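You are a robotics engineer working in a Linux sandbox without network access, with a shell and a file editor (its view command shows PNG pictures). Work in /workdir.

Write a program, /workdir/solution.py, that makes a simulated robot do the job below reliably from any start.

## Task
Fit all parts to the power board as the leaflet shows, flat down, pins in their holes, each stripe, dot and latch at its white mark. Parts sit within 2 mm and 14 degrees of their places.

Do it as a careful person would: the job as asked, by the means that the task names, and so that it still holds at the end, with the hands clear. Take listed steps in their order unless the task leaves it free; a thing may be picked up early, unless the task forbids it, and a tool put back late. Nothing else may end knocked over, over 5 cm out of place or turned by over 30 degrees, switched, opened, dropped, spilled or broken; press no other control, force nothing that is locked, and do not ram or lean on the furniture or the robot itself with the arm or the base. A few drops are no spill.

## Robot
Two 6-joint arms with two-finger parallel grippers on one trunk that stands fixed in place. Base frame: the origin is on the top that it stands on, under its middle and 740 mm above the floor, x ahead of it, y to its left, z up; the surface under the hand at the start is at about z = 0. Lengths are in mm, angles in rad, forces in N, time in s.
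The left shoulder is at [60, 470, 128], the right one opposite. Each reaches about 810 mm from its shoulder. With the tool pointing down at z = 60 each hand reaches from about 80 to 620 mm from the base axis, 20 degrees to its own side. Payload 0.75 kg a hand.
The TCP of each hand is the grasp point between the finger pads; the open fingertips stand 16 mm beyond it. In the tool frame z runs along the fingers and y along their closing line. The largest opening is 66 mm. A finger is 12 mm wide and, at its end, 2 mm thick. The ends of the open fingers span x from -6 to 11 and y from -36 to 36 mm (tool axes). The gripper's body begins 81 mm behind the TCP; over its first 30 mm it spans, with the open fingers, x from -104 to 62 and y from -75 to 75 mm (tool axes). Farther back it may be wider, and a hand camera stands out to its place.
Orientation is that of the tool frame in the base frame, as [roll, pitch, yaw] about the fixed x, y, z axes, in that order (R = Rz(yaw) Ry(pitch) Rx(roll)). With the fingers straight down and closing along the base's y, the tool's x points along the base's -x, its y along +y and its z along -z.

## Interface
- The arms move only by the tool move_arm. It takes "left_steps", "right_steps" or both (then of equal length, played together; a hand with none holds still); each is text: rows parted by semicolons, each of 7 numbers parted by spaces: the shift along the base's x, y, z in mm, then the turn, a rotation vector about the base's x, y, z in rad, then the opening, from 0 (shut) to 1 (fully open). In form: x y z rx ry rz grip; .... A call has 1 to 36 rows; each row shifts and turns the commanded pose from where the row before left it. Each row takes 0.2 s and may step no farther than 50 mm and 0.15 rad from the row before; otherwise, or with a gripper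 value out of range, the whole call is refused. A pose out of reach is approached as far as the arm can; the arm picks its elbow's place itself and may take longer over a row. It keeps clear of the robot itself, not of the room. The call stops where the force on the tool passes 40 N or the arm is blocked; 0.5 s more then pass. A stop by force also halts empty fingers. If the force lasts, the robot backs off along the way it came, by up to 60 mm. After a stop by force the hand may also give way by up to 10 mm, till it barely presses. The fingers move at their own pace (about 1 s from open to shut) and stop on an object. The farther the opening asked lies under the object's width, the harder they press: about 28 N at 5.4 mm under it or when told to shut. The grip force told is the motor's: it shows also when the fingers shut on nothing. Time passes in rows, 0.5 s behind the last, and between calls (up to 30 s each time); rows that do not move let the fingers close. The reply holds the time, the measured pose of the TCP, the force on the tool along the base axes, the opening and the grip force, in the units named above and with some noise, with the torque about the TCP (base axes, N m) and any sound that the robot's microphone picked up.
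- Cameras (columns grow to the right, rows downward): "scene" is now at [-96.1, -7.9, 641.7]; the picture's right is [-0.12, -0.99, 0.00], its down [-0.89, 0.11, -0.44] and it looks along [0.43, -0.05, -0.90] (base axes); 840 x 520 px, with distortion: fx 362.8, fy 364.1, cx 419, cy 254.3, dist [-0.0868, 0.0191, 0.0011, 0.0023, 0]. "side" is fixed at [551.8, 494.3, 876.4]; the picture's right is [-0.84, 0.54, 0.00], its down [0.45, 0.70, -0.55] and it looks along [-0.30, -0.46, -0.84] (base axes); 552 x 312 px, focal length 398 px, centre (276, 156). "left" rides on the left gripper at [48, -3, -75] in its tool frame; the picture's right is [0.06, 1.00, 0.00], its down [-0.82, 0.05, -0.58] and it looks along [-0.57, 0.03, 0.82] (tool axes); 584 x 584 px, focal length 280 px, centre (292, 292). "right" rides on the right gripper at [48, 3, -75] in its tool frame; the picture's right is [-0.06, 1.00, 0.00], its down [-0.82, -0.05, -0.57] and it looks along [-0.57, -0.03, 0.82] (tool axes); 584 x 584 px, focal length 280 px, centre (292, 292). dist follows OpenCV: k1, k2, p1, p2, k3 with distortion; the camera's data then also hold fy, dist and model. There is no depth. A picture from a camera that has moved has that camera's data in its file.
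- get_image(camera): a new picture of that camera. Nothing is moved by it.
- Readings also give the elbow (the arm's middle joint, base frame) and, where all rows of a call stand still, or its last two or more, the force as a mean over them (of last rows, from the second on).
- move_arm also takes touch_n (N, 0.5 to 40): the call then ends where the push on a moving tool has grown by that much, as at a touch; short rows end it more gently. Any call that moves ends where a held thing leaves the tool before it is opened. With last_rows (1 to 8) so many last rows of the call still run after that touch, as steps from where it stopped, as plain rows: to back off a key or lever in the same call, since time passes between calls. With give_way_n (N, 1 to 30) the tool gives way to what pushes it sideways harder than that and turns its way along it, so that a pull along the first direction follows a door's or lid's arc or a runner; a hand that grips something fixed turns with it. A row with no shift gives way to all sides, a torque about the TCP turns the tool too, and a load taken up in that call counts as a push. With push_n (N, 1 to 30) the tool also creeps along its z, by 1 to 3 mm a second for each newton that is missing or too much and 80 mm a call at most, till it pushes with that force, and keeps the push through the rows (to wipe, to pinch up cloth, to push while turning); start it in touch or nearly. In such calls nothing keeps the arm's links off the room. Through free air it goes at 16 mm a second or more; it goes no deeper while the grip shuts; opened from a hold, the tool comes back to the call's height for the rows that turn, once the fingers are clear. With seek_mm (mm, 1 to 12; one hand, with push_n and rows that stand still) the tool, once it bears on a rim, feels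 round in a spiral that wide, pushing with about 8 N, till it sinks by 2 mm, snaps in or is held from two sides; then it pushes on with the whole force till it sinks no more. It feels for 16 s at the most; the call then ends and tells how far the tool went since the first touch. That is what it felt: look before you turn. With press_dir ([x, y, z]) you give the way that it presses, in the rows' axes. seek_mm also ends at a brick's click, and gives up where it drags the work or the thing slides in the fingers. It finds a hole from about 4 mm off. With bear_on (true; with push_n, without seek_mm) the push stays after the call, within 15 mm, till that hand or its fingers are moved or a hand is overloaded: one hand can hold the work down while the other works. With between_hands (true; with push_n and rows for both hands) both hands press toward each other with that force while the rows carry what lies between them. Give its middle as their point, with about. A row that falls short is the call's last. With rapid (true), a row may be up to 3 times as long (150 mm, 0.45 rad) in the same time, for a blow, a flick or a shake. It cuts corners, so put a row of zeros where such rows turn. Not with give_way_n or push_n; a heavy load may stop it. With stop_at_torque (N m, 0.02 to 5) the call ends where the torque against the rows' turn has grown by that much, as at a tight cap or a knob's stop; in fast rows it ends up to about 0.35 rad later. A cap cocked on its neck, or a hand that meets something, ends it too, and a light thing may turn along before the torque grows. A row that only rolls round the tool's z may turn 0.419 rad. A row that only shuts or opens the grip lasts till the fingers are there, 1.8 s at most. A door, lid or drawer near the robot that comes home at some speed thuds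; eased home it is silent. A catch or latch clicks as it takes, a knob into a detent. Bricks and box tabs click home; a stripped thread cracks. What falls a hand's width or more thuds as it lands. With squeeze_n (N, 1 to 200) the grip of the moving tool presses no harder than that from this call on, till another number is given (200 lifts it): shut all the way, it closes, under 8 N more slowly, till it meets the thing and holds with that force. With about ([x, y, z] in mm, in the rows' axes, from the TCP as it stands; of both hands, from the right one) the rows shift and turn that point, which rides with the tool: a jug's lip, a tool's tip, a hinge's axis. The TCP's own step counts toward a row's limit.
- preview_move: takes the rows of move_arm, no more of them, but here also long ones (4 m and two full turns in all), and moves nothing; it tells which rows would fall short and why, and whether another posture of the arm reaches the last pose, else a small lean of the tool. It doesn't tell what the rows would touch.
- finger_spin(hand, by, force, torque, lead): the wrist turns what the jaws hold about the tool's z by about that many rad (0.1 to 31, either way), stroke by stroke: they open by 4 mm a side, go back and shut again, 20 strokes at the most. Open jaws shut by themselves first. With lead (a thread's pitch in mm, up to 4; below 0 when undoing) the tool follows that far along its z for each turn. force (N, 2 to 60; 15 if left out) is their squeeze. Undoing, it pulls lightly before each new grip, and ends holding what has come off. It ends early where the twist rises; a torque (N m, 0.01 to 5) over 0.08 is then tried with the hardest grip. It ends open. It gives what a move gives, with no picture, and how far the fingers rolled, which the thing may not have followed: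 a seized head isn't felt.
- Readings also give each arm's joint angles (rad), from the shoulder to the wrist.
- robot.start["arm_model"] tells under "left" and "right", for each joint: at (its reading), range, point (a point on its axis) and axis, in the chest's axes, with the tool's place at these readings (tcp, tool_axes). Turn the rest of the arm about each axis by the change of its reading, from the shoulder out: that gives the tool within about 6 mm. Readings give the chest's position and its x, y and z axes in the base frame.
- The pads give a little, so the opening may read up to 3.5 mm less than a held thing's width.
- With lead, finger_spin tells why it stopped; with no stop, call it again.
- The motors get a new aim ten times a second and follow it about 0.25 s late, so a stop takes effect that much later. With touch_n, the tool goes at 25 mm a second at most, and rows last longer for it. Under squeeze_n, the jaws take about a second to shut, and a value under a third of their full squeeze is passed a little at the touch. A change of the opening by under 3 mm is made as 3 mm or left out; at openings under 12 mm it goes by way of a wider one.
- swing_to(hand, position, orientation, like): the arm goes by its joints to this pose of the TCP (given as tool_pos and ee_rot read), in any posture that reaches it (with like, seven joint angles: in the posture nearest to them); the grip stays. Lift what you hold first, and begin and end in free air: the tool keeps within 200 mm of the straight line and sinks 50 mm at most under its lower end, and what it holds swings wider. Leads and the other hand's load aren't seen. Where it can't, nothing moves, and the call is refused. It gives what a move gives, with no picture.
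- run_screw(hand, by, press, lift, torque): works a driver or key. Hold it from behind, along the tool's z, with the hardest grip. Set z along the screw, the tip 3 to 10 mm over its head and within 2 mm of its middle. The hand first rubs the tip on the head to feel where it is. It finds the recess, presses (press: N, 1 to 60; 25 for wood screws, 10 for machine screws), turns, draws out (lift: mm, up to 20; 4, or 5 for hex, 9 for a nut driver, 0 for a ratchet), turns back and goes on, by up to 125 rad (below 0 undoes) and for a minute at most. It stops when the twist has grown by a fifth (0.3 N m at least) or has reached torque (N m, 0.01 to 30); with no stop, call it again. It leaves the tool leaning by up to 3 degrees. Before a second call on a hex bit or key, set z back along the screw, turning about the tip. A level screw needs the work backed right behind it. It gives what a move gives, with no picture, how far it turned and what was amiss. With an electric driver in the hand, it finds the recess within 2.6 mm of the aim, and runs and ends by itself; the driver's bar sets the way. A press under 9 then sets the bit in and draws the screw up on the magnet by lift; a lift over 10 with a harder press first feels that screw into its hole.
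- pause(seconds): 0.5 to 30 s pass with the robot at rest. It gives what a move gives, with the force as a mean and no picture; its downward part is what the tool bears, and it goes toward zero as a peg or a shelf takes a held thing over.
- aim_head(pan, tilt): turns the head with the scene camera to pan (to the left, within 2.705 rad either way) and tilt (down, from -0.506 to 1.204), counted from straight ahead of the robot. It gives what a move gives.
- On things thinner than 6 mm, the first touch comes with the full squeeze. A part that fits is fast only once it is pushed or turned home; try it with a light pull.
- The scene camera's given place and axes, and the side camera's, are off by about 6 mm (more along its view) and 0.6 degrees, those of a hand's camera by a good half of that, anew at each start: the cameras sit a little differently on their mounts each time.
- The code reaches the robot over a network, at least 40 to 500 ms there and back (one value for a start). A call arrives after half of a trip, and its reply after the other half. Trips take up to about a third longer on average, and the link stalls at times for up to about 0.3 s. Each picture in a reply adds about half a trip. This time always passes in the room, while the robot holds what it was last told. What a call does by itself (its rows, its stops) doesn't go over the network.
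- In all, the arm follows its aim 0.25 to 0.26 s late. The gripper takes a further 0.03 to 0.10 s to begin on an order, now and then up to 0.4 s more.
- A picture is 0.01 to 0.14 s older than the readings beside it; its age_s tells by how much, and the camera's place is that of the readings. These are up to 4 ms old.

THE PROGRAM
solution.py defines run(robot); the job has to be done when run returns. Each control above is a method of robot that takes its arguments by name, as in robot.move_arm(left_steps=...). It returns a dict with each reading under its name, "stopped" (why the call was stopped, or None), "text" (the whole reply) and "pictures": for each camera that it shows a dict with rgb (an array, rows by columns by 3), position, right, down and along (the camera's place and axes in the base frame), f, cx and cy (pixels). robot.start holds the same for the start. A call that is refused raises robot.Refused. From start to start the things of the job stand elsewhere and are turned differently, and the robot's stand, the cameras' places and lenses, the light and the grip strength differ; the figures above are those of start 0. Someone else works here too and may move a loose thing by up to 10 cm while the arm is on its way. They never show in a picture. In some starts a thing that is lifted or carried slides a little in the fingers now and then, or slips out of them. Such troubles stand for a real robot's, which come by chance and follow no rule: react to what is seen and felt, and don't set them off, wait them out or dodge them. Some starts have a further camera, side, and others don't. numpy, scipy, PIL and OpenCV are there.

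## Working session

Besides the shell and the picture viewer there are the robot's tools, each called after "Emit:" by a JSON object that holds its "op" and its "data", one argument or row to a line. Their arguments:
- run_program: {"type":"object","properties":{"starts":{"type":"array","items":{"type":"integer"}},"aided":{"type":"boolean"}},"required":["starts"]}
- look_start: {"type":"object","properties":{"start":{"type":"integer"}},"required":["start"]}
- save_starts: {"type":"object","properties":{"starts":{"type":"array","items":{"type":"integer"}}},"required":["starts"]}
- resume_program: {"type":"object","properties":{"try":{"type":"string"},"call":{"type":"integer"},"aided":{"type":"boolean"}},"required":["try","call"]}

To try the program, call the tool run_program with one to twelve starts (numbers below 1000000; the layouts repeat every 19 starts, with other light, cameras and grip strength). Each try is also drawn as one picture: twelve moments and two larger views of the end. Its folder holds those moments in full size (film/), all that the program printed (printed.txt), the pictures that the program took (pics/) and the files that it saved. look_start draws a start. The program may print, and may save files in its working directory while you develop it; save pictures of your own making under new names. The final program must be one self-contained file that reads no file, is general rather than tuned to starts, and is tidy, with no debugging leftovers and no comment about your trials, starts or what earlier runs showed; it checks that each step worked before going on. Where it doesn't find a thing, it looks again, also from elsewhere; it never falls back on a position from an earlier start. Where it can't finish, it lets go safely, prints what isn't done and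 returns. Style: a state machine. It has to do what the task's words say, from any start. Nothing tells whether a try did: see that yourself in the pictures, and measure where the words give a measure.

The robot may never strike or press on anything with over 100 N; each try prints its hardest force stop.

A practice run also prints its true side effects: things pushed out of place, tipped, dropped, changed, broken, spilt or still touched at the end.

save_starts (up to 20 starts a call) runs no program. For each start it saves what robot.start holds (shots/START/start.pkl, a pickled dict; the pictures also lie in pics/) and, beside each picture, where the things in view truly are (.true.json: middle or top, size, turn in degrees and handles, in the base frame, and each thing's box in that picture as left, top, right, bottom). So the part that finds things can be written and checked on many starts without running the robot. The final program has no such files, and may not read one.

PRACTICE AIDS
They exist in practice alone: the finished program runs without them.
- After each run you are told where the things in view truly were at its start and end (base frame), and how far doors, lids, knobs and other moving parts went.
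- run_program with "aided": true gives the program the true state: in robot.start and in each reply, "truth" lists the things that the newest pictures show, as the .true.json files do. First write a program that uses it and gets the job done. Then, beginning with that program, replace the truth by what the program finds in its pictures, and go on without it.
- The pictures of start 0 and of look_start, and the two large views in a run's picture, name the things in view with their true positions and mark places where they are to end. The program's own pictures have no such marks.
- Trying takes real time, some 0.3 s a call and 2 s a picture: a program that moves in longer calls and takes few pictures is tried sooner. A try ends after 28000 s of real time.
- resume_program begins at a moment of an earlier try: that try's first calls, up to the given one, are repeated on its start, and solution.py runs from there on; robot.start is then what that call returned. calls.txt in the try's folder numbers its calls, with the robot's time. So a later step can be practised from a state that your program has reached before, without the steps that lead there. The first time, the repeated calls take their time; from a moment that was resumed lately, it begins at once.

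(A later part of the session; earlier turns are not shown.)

```bash
cd /workdir; sed -n 250,282p src/70_job.py; cat src/45_room.py src/60_plan.py
```

```text
                           if part.named or part.quality > 1.6 + 0.4 * self.setbacks[self.place]]
        return self.resurvey

    def examine(self):
        """Finds from close by how the part lies."""
        part, shape = self.part, self.part.shape
        step = plan(self.room, self.arms, part, self.place, self.rng)
        self.use(step.arm if step.cost < np.inf else self.arms[int(part.middle[1] < 0)])
        views = self.look_round(part, 3)
        if norm(part.pose[:3, 3] - (self.room.board @ self.place.pose)[:3, 3]) < 10 and self.seated(part, self.place, views):
            part.place, part.named = self.place, True
            return self.choose
        floor = self.room.floor_round(part.middle)
        seen = identify(views, shape, part.middle, 12, floor, self.rng, [part.pose], rivals=not part.named)
        note('examined', seen.shape.kind, 'q %.1f tilt %.0f' % (seen.quality, np.degrees(np.arccos(seen.pose[2, 2]))), #D
             seen.middle, 'moved', seen.middle - part.middle, '%.0f' % np.degrees(turned_by(shape, seen.pose, part.pose)), fit=(seen.shape.kind, seen.pose, 3)) #D
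        agrees = norm(seen.middle - part.middle) < 2 and turned_by(shape, seen.pose, part.pose, spin=False) < 0.1
        if seen.quality < max(0.7, seen.shape.poor - agrees):
            self.setbacks[self.place] += 1
            return self.shun
        upright, part.spun = seen.pose[2, 2] > 0.8, True
        if seen.shape.blank and upright:
            slit = min(self.room.slits, key=lambda slit: slit.distance(seen.pose[:3, 3]))
            part.spun = slit.distance(seen.pose[:3, 3]) < 1.5
            seen.pose = pose(turn_onto(EZ, seen.pose[:3, 2]) @ slit.pose[:3, :3], seen.pose[:3, 3])
        part.shape, part.pose, part.quality, part.named, part.read = seen.shape, seen.pose, seen.quality, True, upright
        return self.grasp if part.shape.kind == self.place.kind else self.choose

    def grasp(self):
        """Takes the part, keeping it in sight on the way down."""
        part, shape = self.part, self.part.shape
        step = plan(self.room, self.arms, part, self.place, self.rng)
        if step.cost == np.inf:


# ---------------------------------------------------------------- what is in the way

MAT_Z, FOAM_Z = 8.0, 14.0
MAT_HALF, FOAM_HALF, FOAM_X, FOAM_Y = (150.0, 320.0), (119.0, 81.0), -5.0, 235.0
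LEAFLET = pose(ry(math.radians(30)), (168.5, 0, 0))  # on the station, with its x into the sheet
AMPLE = 15.0  # a clearance that is as good as any


@dataclass
class Block:
    """A box or, if round, a drum about its z axis."""
    pose: np.ndarray
    half: np.ndarray
    round: bool = False

    def __post_init__(self):
        self.half = np.array(self.half, float)
        self.span = abs(self.pose[:3, :3]) @ self.half

    def distance(self, points):
        """How far the points are outside; negative inside."""
        local = abs((points - self.pose[:3, 3]) @ self.pose[:3, :3])
        if self.round:
            local[..., 0], local[..., 1] = np.hypot(local[..., 0], local[..., 1]), 0
        local -= self.half
        return lengths(local.clip(0)) + local.max(-1).clip(None, 0)


def slab(frame, half, top, at=(0, 0), is_round=False):
    """A block that reaches from far under the table up to top."""
    return Block(pose(rz(yaw_of(frame)), (*carry(frame, (*at, 0))[:2], top - 1000)), (*half, 1000), is_round)


def clearance(blocks, points, radii=0.0):
    """The least gap between the blocks and each set of balls, up to AMPLE."""
    flat = points.reshape(-1, 3)
    radii = np.broadcast_to(radii, points.shape[:-1]).ravel()
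    low, high = (np.ascontiguousarray(flat.T + sign * (radii + AMPLE)) for sign in (-1, 1))
    gaps = np.full(len(flat), AMPLE)
    for block in blocks:
        near = np.flatnonzero(low[2] < block.pose[2, 3] + block.span[2])
        for axis in (0, 1):
            middle, span = block.pose[axis, 3], block.span[axis]
            near = near[(low[axis, near] < middle + span) & (high[axis, near] > middle - span)]
        if len(near):
            gaps[near] = np.minimum(gaps[near], block.distance(flat[near]) - radii[near])
    return gaps.reshape(points.shape[:-1]).min(-1)


@functools.cache
def hand_balls():
    """Balls that cover the shut hand and its margin: places, radii and how each moves as it opens."""
    balls = []
    for sign, back in itertools.product((-1, 1), (0, 3, 7, 11, 16, 22, 29, 37, 46, 56, 66, 76, 87)):
        half = min(5.5 + 0.33 * back, 25)
        balls += [(FINGER_X + x, sign * y, FINGER_TIP - back, 0.05 * back, sign / 2)
                  for x in np.linspace(-half, half, 3 if back < 10 else 4) for y in (0.07 * back, 2 + 0.28 * back)]
    rail = [*zip(*grid((-25, -8, 10, 27), np.linspace(-76, 76, 11), [-71])),
            *zip(*grid((-25, 27), np.linspace(-76, 76, 7), [-105]))]
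    camera = zip(*grid((38, 60), (-10, 10), (-70, -95)))
    housing = [(x, y, z) for x, z in ((-45, -100), (-62, -97), (-75, -91), (-87, -86), (-97, -102), (-106, -117),
                                      (-85, -130)) for y in (-23, -8, 8, 23)]
    balls += [(*point, 4, 0) for point in (*rail, *camera, *housing)]
    balls += [(0, 0, z, 42, 0) for z in (-130, -165, -200, -235)]
    balls = np.array(balls, float)
    return balls[:, :3], balls[:, 3], balls[:, 4:] * EY


@dataclass(eq=False)
class Part:
    shape: Shape
    pose: np.ndarray
    quality: float = 0.0  # of the fit that gave its pose
    named: bool = False  # whether a close look has borne out its kind
    read: bool = False  # whether its way round was read from above
    spun: bool = True  # whether its turn about its own axis is known
    troubles: int = 0  # how many setbacks came while it was worked on
    place: Place = None  # once it is fitted

    @property
    def middle(self):
        return carry(self.pose, self.shape.middle)

    @property
    def block(self):
        if self.quality < 2 and not self.named:
            return Block(pose(p=self.middle), (self.shape.radius, self.shape.radius, self.shape.radius), True)
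        low, high = self.shape.hull.min(0), self.shape.hull.max(0)
        return Block(self.pose @ pose(p=(low + high) / 2), (high - low) / 2, self.shape.round)


class Room:
    """The work station, the board and the parts, as far as they are known."""

    def __init__(self, station, board):
        self.station, self.board, self.parts, self.slits = station, board, [], []
        self.bench = station  # where the station's mat lay at first, among the things that are fixed
        self.failures = []  # the tool's poses at which a step went wrong

    def shift_board(self, board):
        self.board = board
        for part in self.parts:
            if part.place:
                part.pose = board @ part.place.pose

    def shift_station(self, station):
        """The mat takes along what lies on it."""
        slide = station @ inv(self.station)
        for part in self.parts:
            if self.floor_at(part.middle) > 0:
                part.pose = slide @ part.pose
        self.station, self.board = station, slide @ self.board

    def hidden(self, part, ups):
        """How much the other parts hide this one from each of these directions, from 0 to about 1."""
        others = [other.block for other in self.parts if other is not part]
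        return (1 - clearance(others, part.middle + ups[:, None] * np.arange(10, 65, 6)[:, None]) / 8).clip(0) ** 2

    def floors(self):
        """The table, the mat, the two foams and the board in its holder."""
        return [slab(pose(), (2000, 2000), 0), slab(self.station, MAT_HALF, MAT_Z),
                *(slab(self.station, FOAM_HALF, FOAM_Z, (FOAM_X, y)) for y in (-FOAM_Y, FOAM_Y)),
                slab(self.board, BOARD_HALF + 14, BOARD_Z)]

    def floor_at(self, points):
        below = np.asarray(points) * [1, 1, 0] - 20 * EZ
        return np.max([(floor.pose[2, 3] + floor.half[2]) * (floor.distance(below) < 0)
                       for floor in self.floors()], axis=0)

    def floor_round(self, point):
        """The lowest floor that a part near this point may rest on."""
        return float(self.floor_at(point + 8 * rz(np.arange(8) * np.pi / 4)[:, :, 0]).min())

    def fixtures(self):
        """The leaflets, the wall, the rag, the board's clamps, the camera's pole and the arms' feet."""
        return [Block(self.bench @ LEAFLET @ pose(p=(200, 0, 0)), (200, 2000, 2000)),
                slab(self.bench, (2000, 200), 900, (0, -765)),
                slab(self.bench, (150, 120), 45, (0, 510)),
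                *(slab(self.board, (7, 7), BOARD_Z + 5, at) for at in corners_of(*-BOARD_HALF, *BOARD_HALF)),
                Block(pose(), (42, 42, 2000), True), slab(pose(), (56, 56), 25, is_round=True),
                *(slab(pose(p=shoulder(side)), (110, 110), 170, is_round=True) for side in SIDES.values())]

    def blocks(self, *without):
        return self.floors() + self.fixtures() + [part.block for part in self.parts if part not in without]


# ---------------------------------------------------------------- planning grips and rests

HOVER = 40.0  # how far from its goal the hand begins to go down
PICK_ROOM, BOARD_ROOM = 11.0, 7.0  # how much wider than a part the fingers open


def shortfall(value, wanted, scale, least):
    """A cost that grows as a value falls under what is wanted, and is endless under the least."""
    return np.where(value < least, np.inf, ((wanted - value).clip(0) / scale) ** 2)


def crowding(gaps, may_brush=False):
    """The cost of the hand's passing things so closely."""
    return shortfall(gaps, 4.5, 2.0, -2.5 if may_brush else 1.2) + 8 * (gaps < 1.2) + 3 * (1.2 - gaps).clip(0)


def grips_on(shape, frames, leans, asides, depths, slants=np.eye(3)):
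    """Poses of the tool in the part's frame, and costs for how little of the part their pads cover.

    The fingers close along the frames' y, lean about it, and end so far beside and beyond the part's middle."""
    leaning, tips = ry(leans) @ DOWN, np.c_[asides, 0 * asides, depths]
    faces = np.sqrt(shape.size ** 2 @ frames ** 2) / 2 - 3
    faces[shape.round & (abs(frames[:, 2, 1]) < 0.5), 0] = 0
    dots = np.transpose(grid((-1, 0, 1), [0], np.linspace(-1, 1, 15))) * faces[:, None] @ leaning - tips[:, None]
    inside, back = 5.5 - abs(dots[..., 0]), -dots[..., 2]
    costs = (shortfall(np.minimum(inside, back).max(1), 3.5, 1.5, 1.5) + shortfall((back * (inside > 0)).max(1), 6, 3, 2)
             + (depths / 10) ** 2 + (asides / 6) ** 2)
    R = frames @ leaning @ slants
    across = R[:, :, 1] @ (shape.hull - shape.middle).T
    tips += np.outer((across.max(1) + across.min(1)) / 2, EY) - (FINGER_X, 0, FINGER_TIP)
    return pose(R, shape.middle + np.einsum('nij,nj->ni', R, tips)), costs


def square_grips(shape, spin):
    """The grips that take a part squarely by two opposite sides: poses, costs and room."""
    leans = np.radians([10, 20, 30, 38, 44, 50, 60, 75, 90, 105, 120, 130, 136, 142, 150, 165])
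    spins, leans, depths = grid(spin + np.arange(0, 6.2, np.pi / (4 if shape.round else 2)),
                                [0, *leans, *-leans, np.pi], (-7, -5, -3, -1.5, 0, 1.5, 3.5))
    grips, costs = grips_on(shape, rz(spins), leans, 0 * depths, depths)
    return grips[costs < np.inf], costs[costs < np.inf], np.full(np.isfinite(costs).sum(), PICK_ROOM)


def makeshift_grips(part, rng, count):
    """Grips at random for a part that lies awkwardly: aslant, off its middle, narrow or by its ends."""
    shape, by_ends = part.shape, rng.random(count) < 0.3
    spins = rng.uniform(0, 2 * np.pi, count) if shape.round else rng.integers(0, 4, count) * np.pi / 2
    frames, leans = rz(spins) @ rx(by_ends * rng.choice([-0.5, 0.5], count) * np.pi), rng.uniform(-np.pi, np.pi, count)
    some = (frames @ ry(leans))[:, :, 2] @ part.pose[2, :3] > 0.55
    count = some.sum()
    slants = rng.normal(0, 0.2, (count, 3)) * (1, 0, 1) * rng.random((count, 1)) ** 0.5
    asides = rng.normal(0, shape.radius / 6, count)
    grips, costs = grips_on(shape, frames[some], leans[some], asides, rng.uniform(-0.6 * shape.radius, 4, count),
                            Rotation.from_rotvec(slants).as_matrix())
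    rooms = rng.uniform(5, PICK_ROOM, count)
    costs += 1 + by_ends[some] + (lengths(slants) / 0.22) ** 2 + ((PICK_ROOM - rooms) / 4) ** 2
    return grips[costs < np.inf], costs[costs < np.inf], rooms[costs < np.inf]


def width_in(shape, grips):
    """The part's width between the fingers."""
    return np.ptp(grips[..., :3, 1] @ shape.hull.T, axis=-1)


@dataclass
class Step:
    """An arm takes the part with this grip and opening, and brings it to the pose end."""
    arm: Arm
    grip: np.ndarray
    opening: float
    end: np.ndarray
    final: bool
    cost: float


class Planner:
    """Finds the cheapest chain of grips and rests that brings a part to its place.

    The stops are poses of the part: where it is, its place, and rests. The cost of having an arm at a stop
    with a grip is guessed at first, and checked against the room once a chain would use it."""
    REST, UNCHECKED = 3.0, 0.25

    def __init__(self, room, arms, part, place, holder=None, makeshift=None):
        """With a holder, the part is in that arm's hand; makeshift grips are tried for the first step."""
        self.room, self.arms, self.part, self.shape, self.holder = room, arms, part, part.shape, holder
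        self.blocks, self.goals = room.blocks(part), range(1, 2 + self.shape.two_way)
        level = holder.tool[:3, :2].T @ part.pose[:3, :3] if holder else [np.cross(EZ, part.pose[2, :3])]
        x, y, _ = min(level, key=lambda axis: abs(axis[2]))
        self.spin = math.atan2(y, x) if self.shape.round else 0.0
        square = square_grips(self.shape, self.spin)
        if holder:
            once = [inv(part.pose) @ holder.tool], [0], [PICK_ROOM]
        else:
            once = self.best_of(*makeshift) if makeshift else [column[:0] for column in square]
        self.begin(*(np.concatenate(columns) for columns in zip(square, once)))
        self.again = np.r_[square[1], np.full(len(once[1]), np.inf)].astype(np.float32)
        self.add(room.board @ place.pose @ pose(rz((np.array(self.goals) - 1) * np.pi)), BOARD_Z,
                 shortfall(-self.grips[:, 2, 2], 1, 1, 0.84) ** 0.5 * 30)

    def begin(self, grips, costs, rooms):
        self.grips, self.first, self.rooms, self.widths = grips, costs, rooms, width_in(self.shape, grips)
        self.stops, self.checked = self.part.pose[None], set()
        self.costs = self.guess(self.stops, np.where(rooms + self.widths < FULL_OPENING, 0, np.inf)[None])

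    def best_of(self, grips, costs, rooms):
        self.begin(grips, costs, rooms)
        for a in range(len(self.arms)):
            self.check(0, a)
        best = np.unique(np.argsort(self.costs[0] + costs)[:, :60])
        return grips[best], costs[best], rooms[best]

    def hand(self, some, room):
        points, radii, spread = hand_balls()
        return points + spread * (self.widths[some] + room)[:, None, None], radii

    def guess(self, stops, bare):
        """The costs at these stops, given those that don't depend on the arm."""
        bare = bare + shortfall(-stops[:, 2, :3] @ self.grips[:, :3, 2].T, 1, 0.4, 0.55) + self.UNCHECKED
        stop, grip = np.nonzero(bare < np.inf)
        costs = np.full((len(stops), len(self.arms), len(self.grips)), np.inf, np.float32)
        for first in range(0, len(stop), 10000):
            s, g = stop[first:first + 10000], grip[first:first + 10000]
            for a, arm in enumerate(self.arms):
                costs[s, a, g] = bare[s, g] + arm.strain(arm.joints_for(stops[s] @ self.grips[g]))
        return costs

    def add(self, stops, floors, extra=0.0):
        points, radii = self.hand(slice(None), BOARD_ROOM)
        points = carry(self.grips, points)
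        ups, which = np.unique((stops[:, 2] - np.outer(floors, [0, 0, 0, 1])).round(3), axis=0, return_inverse=True)
        bare = np.array([crowding((points @ up[:3] + up[3] - radii).min(1)) for up in ups])[which]
        self.stops, self.costs = np.r_[self.stops, stops], np.r_[self.costs, self.guess(stops, bare + extra)]

    def check(self, stop, a):
        arm, feasible = self.arms[a], np.flatnonzero(self.costs[stop, a] < np.inf)
        floor = self.room.floor_at(carry(self.stops[stop], self.shape.middle)) if stop else -100
        for some in np.split(feasible, range(300, len(feasible), 300)) if len(feasible) else ():
            tools = self.stops[stop] @ self.grips[some]
            points, radii = self.hand(some, BOARD_ROOM if stop in self.goals else self.rooms[some])
            points, out = carry(tools, points), way_out(tools)
            gaps = np.min([clearance(self.blocks, points, radii), arm.limb_clearance(self.blocks, arm.joints_for(tools)),
                           clearance(self.blocks, points + 15 * out[:, None], radii)], axis=0)
            extra = crowding(gaps, not stop) - crowding((points[..., 2] - radii).min(1) - floor).clip(0, 10) - self.UNCHECKED
            for failure in self.room.failures:
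                extra += 3 * np.exp(-(((tools - failure) / (0.4, 0.4, 0.4, 10)) ** 2).sum((1, 2)))
            self.costs[stop, a, some] += extra + 0.3 * arm.strain(arm.joints_for(moved(tools, HOVER * out)))
        self.checked.add((stop, a))

    def free_round(self, points):
        """How much room the part would have at these points of the floor."""
        things = self.room.fixtures() + [part.block for part in self.room.parts if part is not self.part]
        return np.min([block.distance(points + 6 * EZ) for block in things], axis=0) - self.shape.radius

    def spots(self, xs, ys, count):
        """Places of the station that are level, clear of other things and apart from each other."""
        points = carry(self.room.station, np.transpose(grid(xs, ys, [0])))
        points[:, 2] = self.room.floor_at(points)
        ring = (self.shape.radius + 2) * rz(np.arange(8) * np.pi / 4)[:, :, 0]
        level = (self.room.floor_at(points[:, None] + ring) == points[:, 2:]).all(1) & (points[:, 2] < BOARD_Z)
        for slit in self.room.slits:
            level &= slit.distance(points) > self.shape.radius
        free = self.free_round(points)
        merit = np.where(level & (free > 9), free.clip(0, 45) - 0.15 * lengths(points - self.room.board[:3, 3]), -np.inf)
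        chosen = []
        while len(chosen) < count and merit.max() > -np.inf:
            chosen.append(points[merit.argmax()])
            merit[lengths(points - chosen[-1]) < 45] = -np.inf
        return chosen

    def add_rests(self, spots, downs, extra=0.0):
        """Adds the part's poses at these spots, with each of these directions of its own down."""
        stops, floors, middle = [], [], self.shape.middle
        for spot, down in itertools.product(spots, downs):
            R = rz(np.arange(12) * np.pi / 6) @ turn_onto(down, -EZ)
            stops += list(pose(R, spot + ((self.shape.hull - middle) @ down).max() * EZ - R @ middle))
            floors += [spot[2]] * len(R)
        if stops:
            self.add(np.array(stops), floors, extra)

    def add_slits(self):
        """Adds the poses in which the part stands on the foam with its pins in slits."""
        pins, stops, slack = np.insert(PINS[self.shape.kind], 2, 0, axis=1), [], []
        for slit, angle in itertools.product(self.room.slits, (0, np.pi)):
            T = slit.pose @ pose(rz(angle)) @ pose(p=-pins[0] * EY)
            sunk = np.min([other.distance(carry(T, pins)) for other in self.room.slits], axis=0) < -0.6
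            if sunk.all() and self.free_round(T[:3, 3]) > 0:
                stops.append(T)
                slack.append(slit.half[0] + pins[0, 0])
        pins_hidden = unit(carry(self.grips, self.arms[0].mount[:3, 3]) - self.shape.middle)[:, 2] > 0.45
        if stops:
            self.add(np.array(stops), np.full(len(stops), FOAM_Z),
                     shortfall(np.array(slack), 3.5, 3, 0)[:, None] + 6 * (pins_hidden & self.shape.blank))

    def chain(self):
        """The cost of the cheapest chain by what is known, and its stops, arms and grips."""
        rests, upright = self.costs[self.goals.stop:], self.stops[self.goals.stop:, 2, 2] > 0.9
        onward, from_rests = [self.costs[self.goals].min(0)], []
        for count in range(4 if len(rests) else 0):
            from_rests.append((rests + (onward[-1] + self.again)).min((1, 2)) + self.REST)
            from_rests[-1][upright & (not self.part.spun) if count else ~upright] = np.inf
            onward.append((rests + from_rests[-1][:, None, None]).min(0))
        taking = self.costs[0] + self.first
        if self.holder:
            taking[:] = np.inf
            taking[self.arms.index(self.holder), -1] = 0
        totals = taking + onward
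        totals[:2 if not self.part.spun else 0 if self.part.read else 1] = np.inf
        count, a, g = np.unravel_index(totals.argmin(), totals.shape)
        links = [(0, a, g)]
        for left in reversed(range(count)):
            stop = self.goals.stop + (rests[:, a, g] + from_rests[left]).argmin()
            links.append((stop, a, g))
            a, g = np.unravel_index((self.costs[stop] + onward[left] + self.again).argmin(), taking.shape)
            links.append((stop, a, g))
        return totals.min(), links + [(1 + self.costs[self.goals, a, g].argmin(), a, g)]

    def solve(self):
        while True:
            cost, links = self.chain()
            unchecked = {link[:2] for link in links[bool(self.holder):]} - self.checked
            if cost == np.inf or not unchecked:
                return cost, links
            for stop, a in unchecked:
                self.check(stop, a)

    def first_step(self):
        """The first step of the cheapest chain; its cost is endless if there is none."""
        cost, links = self.solve()
        foam = [spot for side in (-1, 1) for spot in
                self.spots(FOAM_X + np.arange(-100, 101, 10), side * FOAM_Y + np.arange(-60, 61, 10), 6)]
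        near = self.spots(np.arange(-200, -90, 10), np.arange(-150, 151, 10), 4)
        if cost > self.REST + 0.5:
            if self.shape.stands:
                self.add_rests(foam + near, [-EZ])
            else:
                self.add_slits()
            cost, links = self.solve()
        if cost > 2 * self.REST + 3:
            for down in (EX, -EX, EY, -EY, EZ):
                steady = any(down @ side > 0.5 for side in self.shape.sides)
                self.add_rests(near + foam[::3], [rz(self.spin) @ down], 0 if steady else 0.7)
            cost, links = self.solve()
        self.links = links #D
        stop, a, g = links[1]
        return Step(self.arms[a], self.grips[g], self.widths[g] + self.rooms[g], self.stops[stop], stop in self.goals, cost)


def plan(room, arms, part, place, rng):
    """The first step for a part that lies loose."""
    step = Planner(room, arms, part, place).first_step()
    for bearable, count in ((11, 30000), (24, 150000)):
        if step.cost > bearable:
            other = Planner(room, arms, part, place, makeshift=makeshift_grips(part, rng, count)).first_step()
            step = min(step, other, key=lambda step: step.cost)
    return step
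```

```bash
cd /workdir; cat src/40_vision.py src/35_colours.py | cut -c1-220
```

```text
# ---------------------------------------------------------------- finding a part's pose

FINGER_X, FINGER_TIP = 2.5, 16.0
EDGE_WORTH = 5.0  # of a millimetre of edge, against a square millimetre of colour
SPINS = np.radians(np.arange(0, 360, 3))


def finger(sign, opening, length=72.0):
    """The wedge of a finger in the tool frame."""
    rings = []
    for back in (0.0, length):
        half, inner, outer = 5.5 + 0.33 * back, opening / 2 + 0.07 * back, opening / 2 + 2 + 0.28 * back
        rings.append(np.array([(x, sign * y, FINGER_TIP - back) for x, y in
                               corners_of(FINGER_X - half, inner, FINGER_X + half, outer)]))
    return Solid(*rings, ['black'] * 4, ('black', 'black'))


def finger_mask(view, margin):
    """The pixels that the view's own hand may cover."""
    mask = np.zeros(view.rgb.shape[:2], bool)
    if view.tool is not None:
        for sign in (-1, 1):
            wedge = finger(sign, view.opening)
            root = wedge.high * [0.9, 1, 1] + [0, 0, -10]
            for corners in ((wedge.low, wedge.high), (wedge.high, root)):
                mask |= view.outline(carry(view.tool, np.vstack(corners)), margin)
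        mask[int(0.93 * len(mask)) - margin:] = True
    return mask


def head_on(facing):
    """A face's weight; at a flat angle it mirrors its surroundings and tells little."""
    return facing * (2 * facing).clip(0, 1)


class Patch:
    """The piece of a view round a part, and the odds of each of the part's colours in it."""

    def __init__(self, view, shape, centre, slack, floor=-10.0, held=False):
        self.view, self.shape, self.eye, self.floor = view, shape, view.pose[:3, 3], floor
        self.scale = view.f / ((centre - self.eye) @ view.pose[:3, 2])
        middle, inner = view.project(centre), (shape.radius + slack) * self.scale
        half = int(inner + 12 * self.scale)
        self.corner = np.round(middle).astype(int) - half
        pixels = (self.corner + np.mgrid[:2 * half + 1, :2 * half + 1][::-1].transpose(1, 2, 0)).astype(np.float32)
        rgb = cv2.remap(view.rgb, pixels, None, cv2.INTER_NEAREST, borderMode=cv2.BORDER_REPLICATE) * view.gain
        covered = cv2.remap(np.uint8(finger_mask(view, 3) | view.masked), pixels, None, cv2.INTER_NEAREST) > 0
        self.valid = (view.holds(pixels) & (~covered | held)).astype(np.float32)
        self.fingers = Blocker([finger(s, view.opening + 0.5) for s in (-1, 1)]) if held else None
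        self.image = cv2.GaussianBlur(np.sqrt(rgb + 10).astype(np.float32), (0, 0), 0.6)
        rgb = cv2.GaussianBlur(rgb.astype(np.float32), (0, 0), 0.5)
        around = rgb[(np.linalg.norm(pixels - middle, axis=2) > inner) & (self.valid > 0)]
        other = (0.5 * tone_shares(around) + 0.3 * tone_shares(around[:, None] * [[0.8], [0.62], [0.45]])
                 + 0.2 * backdrop() + 4e-6)
        bins = tone_bins(rgb)
        self.odds = np.array([np.log((likelihood(colour)[bins] + 2e-6) / other[bins]).clip(-3, 3)
                              for colour in shape.colours], np.float32)
        self.any = self.odds.max(0) * self.valid
        self.odds = (0.7 * self.odds + 0.3 * self.any) * self.valid

    def pixels(self, points):
        return self.view.project(points) - self.corner

    def read(self, image, pixels):
        return cv2.remap(image, np.atleast_3d(pixels).astype(np.float32), None, cv2.INTER_LINEAR)

    def clear(self, points):
        """Which points are in the picture and not behind the fingers that hold the part."""
        clear = self.read(self.valid, self.pixels(points)[None])[0] > 0.99
        if self.fingers:
            local, eye = carry(inv(self.view.tool), points), carry(inv(self.view.tool), self.eye)
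            clear &= np.isinf(self.fingers.entries(local + 0.01 * (eye - local), eye - local))
        return clear

    def strokes(self):
        """How near each pixel is to an edge, for eight directions of the edge."""
        dx, dy = (cv2.Sobel(self.image, -1, k, 1 - k, ksize=1) for k in (1, 0))
        angles = np.arange(8) * np.pi / 8
        maps = np.array([np.linalg.norm(math.cos(a) * dy - math.sin(a) * dx, axis=2) for a in angles])
        maps = (maps - 0.7 * np.roll(maps, 4, 0)).clip(0, 1)
        kernel = np.ones((3, 3), np.uint8)
        return np.array([cv2.GaussianBlur(cv2.dilate(m, kernel), (0, 0), 0.5 * self.scale) - 0.3
                         for m in maps]) * self.valid

    def rough_scores(self, turns, middles):
        """How well the part's colours and edges fit, for many poses at once."""
        shape, camera = self.shape, self.view.pose
        toward = np.einsum('nji,nj->ni', turns, self.eye - middles)
        toward /= np.linalg.norm(toward, axis=1, keepdims=True)
        free, edges, along, share = (s[np.argmax(toward @ shape.DIRECTIONS.T, axis=1)] for s in shape.sketches)
        R = (camera[:3, :3].T @ turns).astype(np.float32)
        origin = ((middles - turns @ shape.middle - self.eye) @ camera[:3, :3])[:, :, None].astype(np.float32)

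        def cells(local):
            return (np.clip(local[:, k] / local[:, 2] * self.view.f + float(self.view.centre[k] - self.corner[k] + 0.5),
                            0, len(self.valid) - 1).astype(np.int32) for k in (0, 1))

        x, y = cells(R @ shape.dots[shape.few].T.astype(np.float32) + origin)
        shown = free * head_on(toward @ shape.normals[shape.few].T) * (shape.areas.sum() / len(shape.few))
        colours = (self.odds[shape.paint[shape.few], y, x] * shown).sum(1)
        local, along = R @ edges + origin, R @ along
        x, y = cells(local)
        along = along[:, :2] * local[:, 2:] - local[:, :2] * along[:, 2:]
        way = (np.arctan2(along[:, 1], along[:, 0]) * (8 / np.pi) + 16.5).astype(np.int32) % 8
        return colours + EDGE_WORTH * share * self.strokes[way, y, x].sum(1)

    def features(self, T, reach):
        """The edges and pins that show at the pose T, and how strong such a line is across each."""
        points, along, weight, is_pin = self.shape.lines(carry(inv(T), self.eye))
        points = carry(T, points)
        pixels = self.pixels(points)
        along = self.pixels(points + along @ T[:3, :3].T) - pixels
        length = np.linalg.norm(along, axis=1) + 1e-6
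        across = along[:, ::-1] * [1, -1] / length[:, None]
        weight = weight * np.maximum(length / self.scale, 0.5 * is_pin) * self.clear(points)
        weight[is_pin & (points[:, 2] < self.floor + 0.5)] = 0
        beside = max(2, round(2.4 * self.scale))
        steps = 0.5 * np.arange(-reach - beside, reach + beside + 1)
        profile = self.read(self.image, pixels[:, None] + steps[:, None] * across[:, None])
        count = 2 * reach + 1

        def shifted(by):
            return profile[:, beside + by:beside + by + count]

        edge = np.linalg.norm(shifted(2) - shifted(-2), axis=2)
        ridge = np.sqrt(((shifted(0) - shifted(beside)) * (shifted(0) - shifted(-beside))).sum(2).clip(0))
        return points, across, weight, is_pin, np.where(is_pin[:, None], ridge, edge)

    def score(self, T):
        """How well colours, edges and pins fit at the pose T, and the area (mm2) that shows."""
        shape = self.shape
        dots = carry(T, shape.dots)
        shown = head_on(shape.seen(shape.dots, shape.normals, carry(inv(T), self.eye)))
        shown *= shape.areas * self.clear(dots)
        pixels = self.pixels(dots)[None]
        odds = np.array([self.read(odds, pixels)[0] for odds in self.odds])[shape.paint, np.arange(len(dots))]
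        _, _, weight, is_pin, strength = self.features(T, 1)
        lines = np.minimum(strength.max(1) / np.where(is_pin, 1.2, 1.0), 1) - 0.4
        return shown @ odds + EDGE_WORTH * weight @ (lines * np.where(is_pin, 1.5, 1)), shown.sum()

    def stripe_scores(self, T):
        """How well a capacitor's stripe fits for each of the SPINS about its axis, by colour and a bright rim."""
        shape, (radius, _, height) = self.shape, self.shape.high
        spots = [(-0.84 * radius, 0, height - 0.5)] + [(0.15 - radius, 0, share * height) for share in (0.3, 0.55, 0.8)]
        dots, normals = ((np.array(rows) @ rz(-SPINS)).reshape(-1, 3) for rows in (spots, [EZ, -EX, -EX, -EX]))
        weights = (shape.seen(dots, normals, carry(inv(T), self.eye)) - 0.6).clip(0) * self.clear(carry(T, dots))
        pixels = self.pixels(carry(T, dots)).reshape(len(SPINS), -1, 2)
        body, stripe = (self.read(self.odds[list(shape.colours).index(colour)], pixels) for colour in shape.sleeve)
        votes, rim = 0.4 * (stripe - body).clip(-2, 2), self.read(self.image, pixels)[:, 0].mean(1)
        votes[:, 0] += ((rim - np.median(rim)) / 0.6 - 1).clip(-2, 2)
        votes = (weights.reshape(votes.shape) * votes).sum(1)
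        return 0.3 * (2.3 - abs(wrap(SPINS - SPINS[:, None])) / 0.37).clip(0, 1) @ votes

    def pin_scores(self, T):
        """How well a round part's two pins fit for each of the SPINS about its axis."""
        shape, eye, depths = self.shape, carry(inv(T), self.eye), np.arange(-0.5, -5.6, -0.5)
        local = (rz(SPINS) @ np.r_[PINS[shape.kind][0], 0])[:, None] + depths[:, None] * EZ
        points, flat = carry(T, local), local.reshape(-1, 3)
        shown = np.isinf(shape.blocker.entries(flat, eye - flat)) & self.clear(points.reshape(-1, 3))
        weights = shown.reshape(len(SPINS), -1) * (points[..., 2] > self.floor + 0.5) * np.sign(depths + PIN_LENGTH)
        pixels = self.pixels(points)
        along = (pixels[:, -1] - pixels[:, 0]).mean(0) / np.ptp(depths)
        across = unit(along[::-1] * (1, -1) + 1e-6) * self.scale
        scores = []
        for shift in (-0.4, -0.2, 0, 0.2, 0.4):
            left, middle, right = (self.read(self.image, pixels + (shift + side) * across) for side in (-1.1, 0, 1.1))
            ridge = np.sqrt(((middle - left) * (middle - right)).sum(2).clip(0))
            one = (weights * (np.tanh(ridge / 1.5) - 0.3)).sum(1)
            scores.append(one + np.roll(one, len(SPINS) // 2) - 2 * shift ** 2)
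        apart = lengths((pixels - np.roll(pixels, len(SPINS) // 2, 0))[:, 0] @ np.c_[across, 0.2 * along]) / self.scale ** 2
        return np.max(scores, axis=0) * (1 - 0.45 * np.exp(-(apart / 0.8) ** 2)) * norm(along) / self.scale


def snap(patches, T, doubt=(5, 5, 5, 0.5, 0.5, 0.5), axes=np.eye(3), reaches=(2.0, 1.2, 0.8, 0.6)):
    """Pulls the pose T onto the edges and pins in the patches; the doubt is along and about these axes."""
    shape, x = patches[0].shape, np.zeros(6)
    start, back = T @ pose(p=shape.middle), pose(p=-shape.middle)
    spread = np.kron(np.eye(2), T[:3, :3].T @ axes) * doubt
    stiff = inv(spread @ spread.T + np.diag([0, 0, 0, 0, 0, 0.02 * shape.round]))
    for reach in reaches:
        A, b, w = [], [], []
        for patch in patches:
            steps = max(3, round(2 * reach * patch.scale))
            points, across, weight, _, strength = patch.features(T, steps)
            offsets = np.arange(-steps, steps + 1)
            peaks = (strength[:, 1:-1] >= strength[:, :-2]) & (strength[:, 1:-1] > strength[:, 2:])
            merit = peaks * np.sqrt(strength[:, 1:-1]) * np.exp(-0.7 * (offsets[1:-1] / steps) ** 2)
            best, rows = merit.argmax(1) + 1, np.arange(len(points))
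            before, top, after = (strength[rows, best + k] for k in (-1, 0, 1))
            found = offsets[best] + 0.5 * (before - after) / np.minimum(before - 2 * top + after, -1e-6)
            here, pixels = start @ small(x), patch.pixels(points)
            shifts = [np.broadcast_to(axis, points.shape) for axis in here[:3, :3].T]
            shifts += [np.cross(axis, points - here[:3, 3]) for axis in here[:3, :3].T]
            A.append(np.array([((patch.pixels(points + 1e-3 * s) - pixels) * across).sum(1) for s in shifts]).T
                     * 1e3 / patch.scale)
            b.append(0.5 * found.clip(-steps, steps) / patch.scale)
            w.append(weight * peaks.any(1) * np.minimum(top, 1.5) ** 2)
        A, b, w = np.vstack(A), np.concatenate(b), np.concatenate(w)
        step = np.zeros(6)
        for width in (1.0, 0.6, 0.35, 0.25):
            trust = w / (1 + ((A @ step - b) / (width * reach)) ** 2) ** 2
            step = np.linalg.solve(A.T * trust @ A + stiff, A.T * trust @ b - stiff @ x)
        x += step
        T = start @ small(x) @ back
    return T


@dataclass
class Fit:
    pose: np.ndarray
    score: float
    quality: float  # the score for each mm2 that shows


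def judge(patches, T):
    shape, floor = patches[0].shape, patches[0].floor
    score, area = np.sum([patch.score(T) for patch in patches], axis=0)
    score -= 0.3 * area * max(0, floor + shape.size.min() / 2 - 3 - carry(T, shape.middle)[2])
    return Fit(T, score, score / max(area, 30))


def follow(views, shape, T, doubt, axes=np.eye(3), floor=-10.0, held=False):
    """The fit of a part that is still close to the pose T."""
    patches = [Patch(view, shape, carry(T, shape.middle), 4, floor, held) for view in views]
    return judge(patches, snap(patches, T, doubt, axes))


class Glimpse:
    """How a held part looked in one view of the hand's camera."""

    def __init__(self, view, corners):
        self.mask = (cv2.dilate(np.uint8(view.outline(corners)), np.ones((7, 1), np.uint8)) > 0) & ~finger_mask(view, 2)
        self.edges = self.level_edges(view)[self.mask]

    @staticmethod
    def level_edges(view):
        image = cv2.GaussianBlur(np.sqrt(view.rgb.astype(np.float32) + 10), (0, 0), 0.8)
        return lengths(cv2.Sobel(image, -1, 0, 1, ksize=1)).clip(0, 1)

    def matches(self, view):
        """Whether a later view shows the part unmoved in the fingers."""
        if len(self.edges) < 50:
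            return False
        edges = self.level_edges(view)
        likeness = [np.corrcoef(self.edges, np.roll(edges, rows, 0)[self.mask])[0, 1] for rows in range(-12, 13)]
        return max(likeness) > 0.35 and abs(np.argmax(likeness) - 12) < 2


def climb(patches, turns, middles, rounds, rng, tries=16):
    """Lets each of these poses wander to where the colours fit better."""
    rows = np.arange(len(turns))
    for shift, angle in rounds:
        spins = rng.normal(0, angle, (len(rows), tries, 3))
        shifts = rng.normal(0, shift, (len(rows), tries, 3))
        spins[:, :tries // 4 + 1], shifts[:, -tries // 4:], shifts[:, 0] = 0, 0, 0
        new_turns = Rotation.from_rotvec(spins.reshape(-1, 3)).as_matrix() @ np.repeat(turns, tries, 0)
        new_middles = (middles[:, None] + shifts).reshape(-1, 3)
        scores = sum(p.rough_scores(new_turns, new_middles) for p in patches)
        best = rows * tries + scores.reshape(-1, tries).argmax(1)
        turns, middles, scores = new_turns[best], new_middles[best], scores[best]
    order = np.argsort(-scores)
    return turns[order], middles[order]


def turned_by(shape, A, B, spin=True):
    """The angle between two poses of a part, leaving out what makes no difference to it."""
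    if shape.round and not spin:
        return math.acos(np.clip(A[:3, 2] @ B[:3, 2], -1, 1))
    return min(norm(turn_vector(A[:3, :3].T @ B[:3, :3] @ rz(a))) for a in (0, np.pi)[:1 + shape.two_way])


def middle_in(patches, centre, slack):
    """The point near centre round which the part's colours gather in all patches."""
    steps = np.arange(-slack, slack + 0.1, 1.5)
    points = centre + np.transpose(grid(steps, steps, np.arange(-6, 6.1, 1.5)))
    votes = sum(p.read(cv2.GaussianBlur(p.any.clip(-1), (0, 0), 0.35 * p.shape.radius * p.scale),
                       p.pixels(points).reshape(len(steps), -1, 2)) for p in patches)
    return points[votes.argmax()]


def distinct(shape, turns, middles, keep):
    """The first of these poses that differ, as many as keep."""
    poses = []
    for R, middle in zip(turns, middles):
        T = pose(R, middle - R @ shape.middle)
        if len(poses) < keep and all(turned_by(shape, T, other) > 0.35 or
                                     norm(middle - carry(other, shape.middle)) > 3.5 for other in poses):
            poses.append(T)
    return np.array(poses)


@functools.cache
def trial_turns(count):
    """Turns at random, and many with a face about level, as things come to rest."""
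    rng = np.random.default_rng(0)
    level = Rotation.from_euler('z', rng.uniform(0, 7, (count, 1))) * Rotation.create_group('O')[np.arange(count) % 24]
    return np.r_[level.as_matrix(), Rotation.random(count, rng).as_matrix()]


def locate(views, shape, centre, slack, floor, rng, guesses=(), held=False):
    """The pose of a part that lies within slack of centre, turned in any way."""
    centre = middle_in([Patch(view, shape, centre, slack, held=held) for view in views], centre, slack)
    patches = [Patch(view, shape, centre, 4, floor, held) for view in views]
    size = max(1.0, shape.radius / 15)

    def split(poses):
        return poses[:, :3, :3], poses[:, :3, :3] @ shape.middle + poses[:, :3, 3]

    turns = trial_turns(int(800 * size ** 3))
    middles = centre + rng.normal(0, 4 * size - 3.3, (len(turns), 3))
    order = np.argsort(-sum(p.rough_scores(turns, middles) for p in patches))[:int(70 * size ** 2)]
    found = climb(patches, turns[order], middles[order], [(1.5 * size, 0.15), (1.5, 0.12), (1, 0.1)], rng)
    starts, fits = distinct(shape, *found, 14), []
    guessed = [judge(patches, snap(patches, T)) for T in guesses]
    for _ in range(4):
        found = climb(patches, *split(starts), [(1.2 * size, 0.12), (size, 0.08), (0.7, 0.06), (0.4, 0.04)], rng)
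        news = [judge(patches, snap(patches, T)) for T in distinct(shape, *found, 4)]
        better = not fits or max(fit.score for fit in news) > 1.01 * fits[0].score
        fits, guessed = sorted(fits + news + guessed, key=lambda fit: -fit.score), []
        if not better:
            break
        starts = np.array([fits[0].pose @ alike for alike in shape.look_alikes] * 2)
    fits += [judge(patches, fits[0].pose @ alike) for alike in shape.look_alikes]
    best = judge(patches, snap(patches, max(fits, key=lambda fit: fit.score).pose))
    if shape.round:
        scores = sum(p.pin_scores(best.pose) + (p.stripe_scores(best.pose) if shape.sleeve else 0) for p in patches)
        best.pose = snap(patches, best.pose @ pose(rz(SPINS[np.argmax(scores + 0.5 * np.cos(SPINS))])))
    return best


# ---------------------------------------------------------------- colours

BOARD_BROWN = np.array([165.0, 122.0, 68.0])
# A surface's usual RGB in a picture balanced on the board's brown.
PALETTE = {
    'cream': (192, 173, 144), 'dark cream': (70, 62, 50), 'green': (42, 100, 47), 'dark green': (8, 30, 7),
    'red': (150, 42, 29), 'dark red': (50, 6, 2), 'black': (30, 26, 23), 'ferrite': (42, 37, 33),
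    'blue': (31, 63, 118), 'white': (206, 190, 170), 'yellow': (182, 139, 15), 'amber': (165, 119, 17),
    'copper': (80, 26, 4), 'teal': (41, 99, 88), 'leaf': (30, 64, 34), 'gold': (135, 108, 46),
    'brown': (60, 35, 24), 'grey': (150, 135, 120), 'metal': (150, 138, 126), 'aluminium': (140, 128, 119),
    'table': (71, 94, 72), 'mat': (74, 93, 117), 'foam': (170, 113, 108), 'paper': (190, 174, 150),
    'board': (165, 122, 68), 'cloth': (180, 92, 40),
}
MIRRORS = ('metal', 'aluminium')
TONE_BINS, TONE_STEP, TONE_LOW = (20, 56, 56), np.array([0.16, 0.06, 0.06]), np.array([2.7, -1.5, -2.0])


def tones(rgb):
    """Logarithms of the brightness, of red over green and of blue over green."""
    logs = np.log(np.asarray(rgb, np.float32) + 12)
    return np.stack([logs.mean(-1), logs[..., 0] - logs[..., 1], logs[..., 2] - logs[..., 1]], -1)


def tone_bins(rgb):
    cells = np.clip(((tones(rgb) - TONE_LOW) / TONE_STEP).astype(int), 0, np.array(TONE_BINS) - 1)
    return np.ravel_multi_index(np.moveaxis(cells, -1, 0), TONE_BINS)


def tone_shares(rgb, blur=(0.7, 0.6, 0.6)):
    counts = np.bincount(tone_bins(rgb).ravel(), minlength=np.prod(TONE_BINS)).astype(np.float32)
    return gaussian_filter(counts.reshape(TONE_BINS), blur).ravel() / max(1, counts.sum())


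@functools.cache
def likelihood(colour):
    """How often a surface shows each tone, under shade, gloss, noise and an unsure balance."""
    rng, count = np.random.default_rng(0), 60000
    dark, tint = (0.55, 0.065) if colour in MIRRORS else (0.33, 0.04)
    light = np.exp(rng.normal(0, 0.2, (count, 1)) + dark * (0.7 - rng.exponential(1, (count, 1))))
    light[:count // 4] *= 2 if colour in MIRRORS else 1
    shade = light * np.exp(rng.normal(0, tint, (count, 3))) * PALETTE[colour]
    gloss = light * rng.lognormal(2.9, 0.95, (count, 1)) * [1.08, 1, 0.9]
    shown = (shade ** 2.2 + gloss ** 2.2) ** (1 / 2.2) + rng.normal(0, 2, (count, 3))
    return tone_shares(np.clip(shown, 0, 255 * np.exp(rng.normal(0, 0.1, (count, 1)))))


@functools.cache
def backdrop():
    """How often each tone shows on anything else."""
    return sum(share * likelihood(colour) for colour, share in
               dict(table=0.27, mat=0.27, foam=0.27, paper=0.1, black=0.09).items())
```

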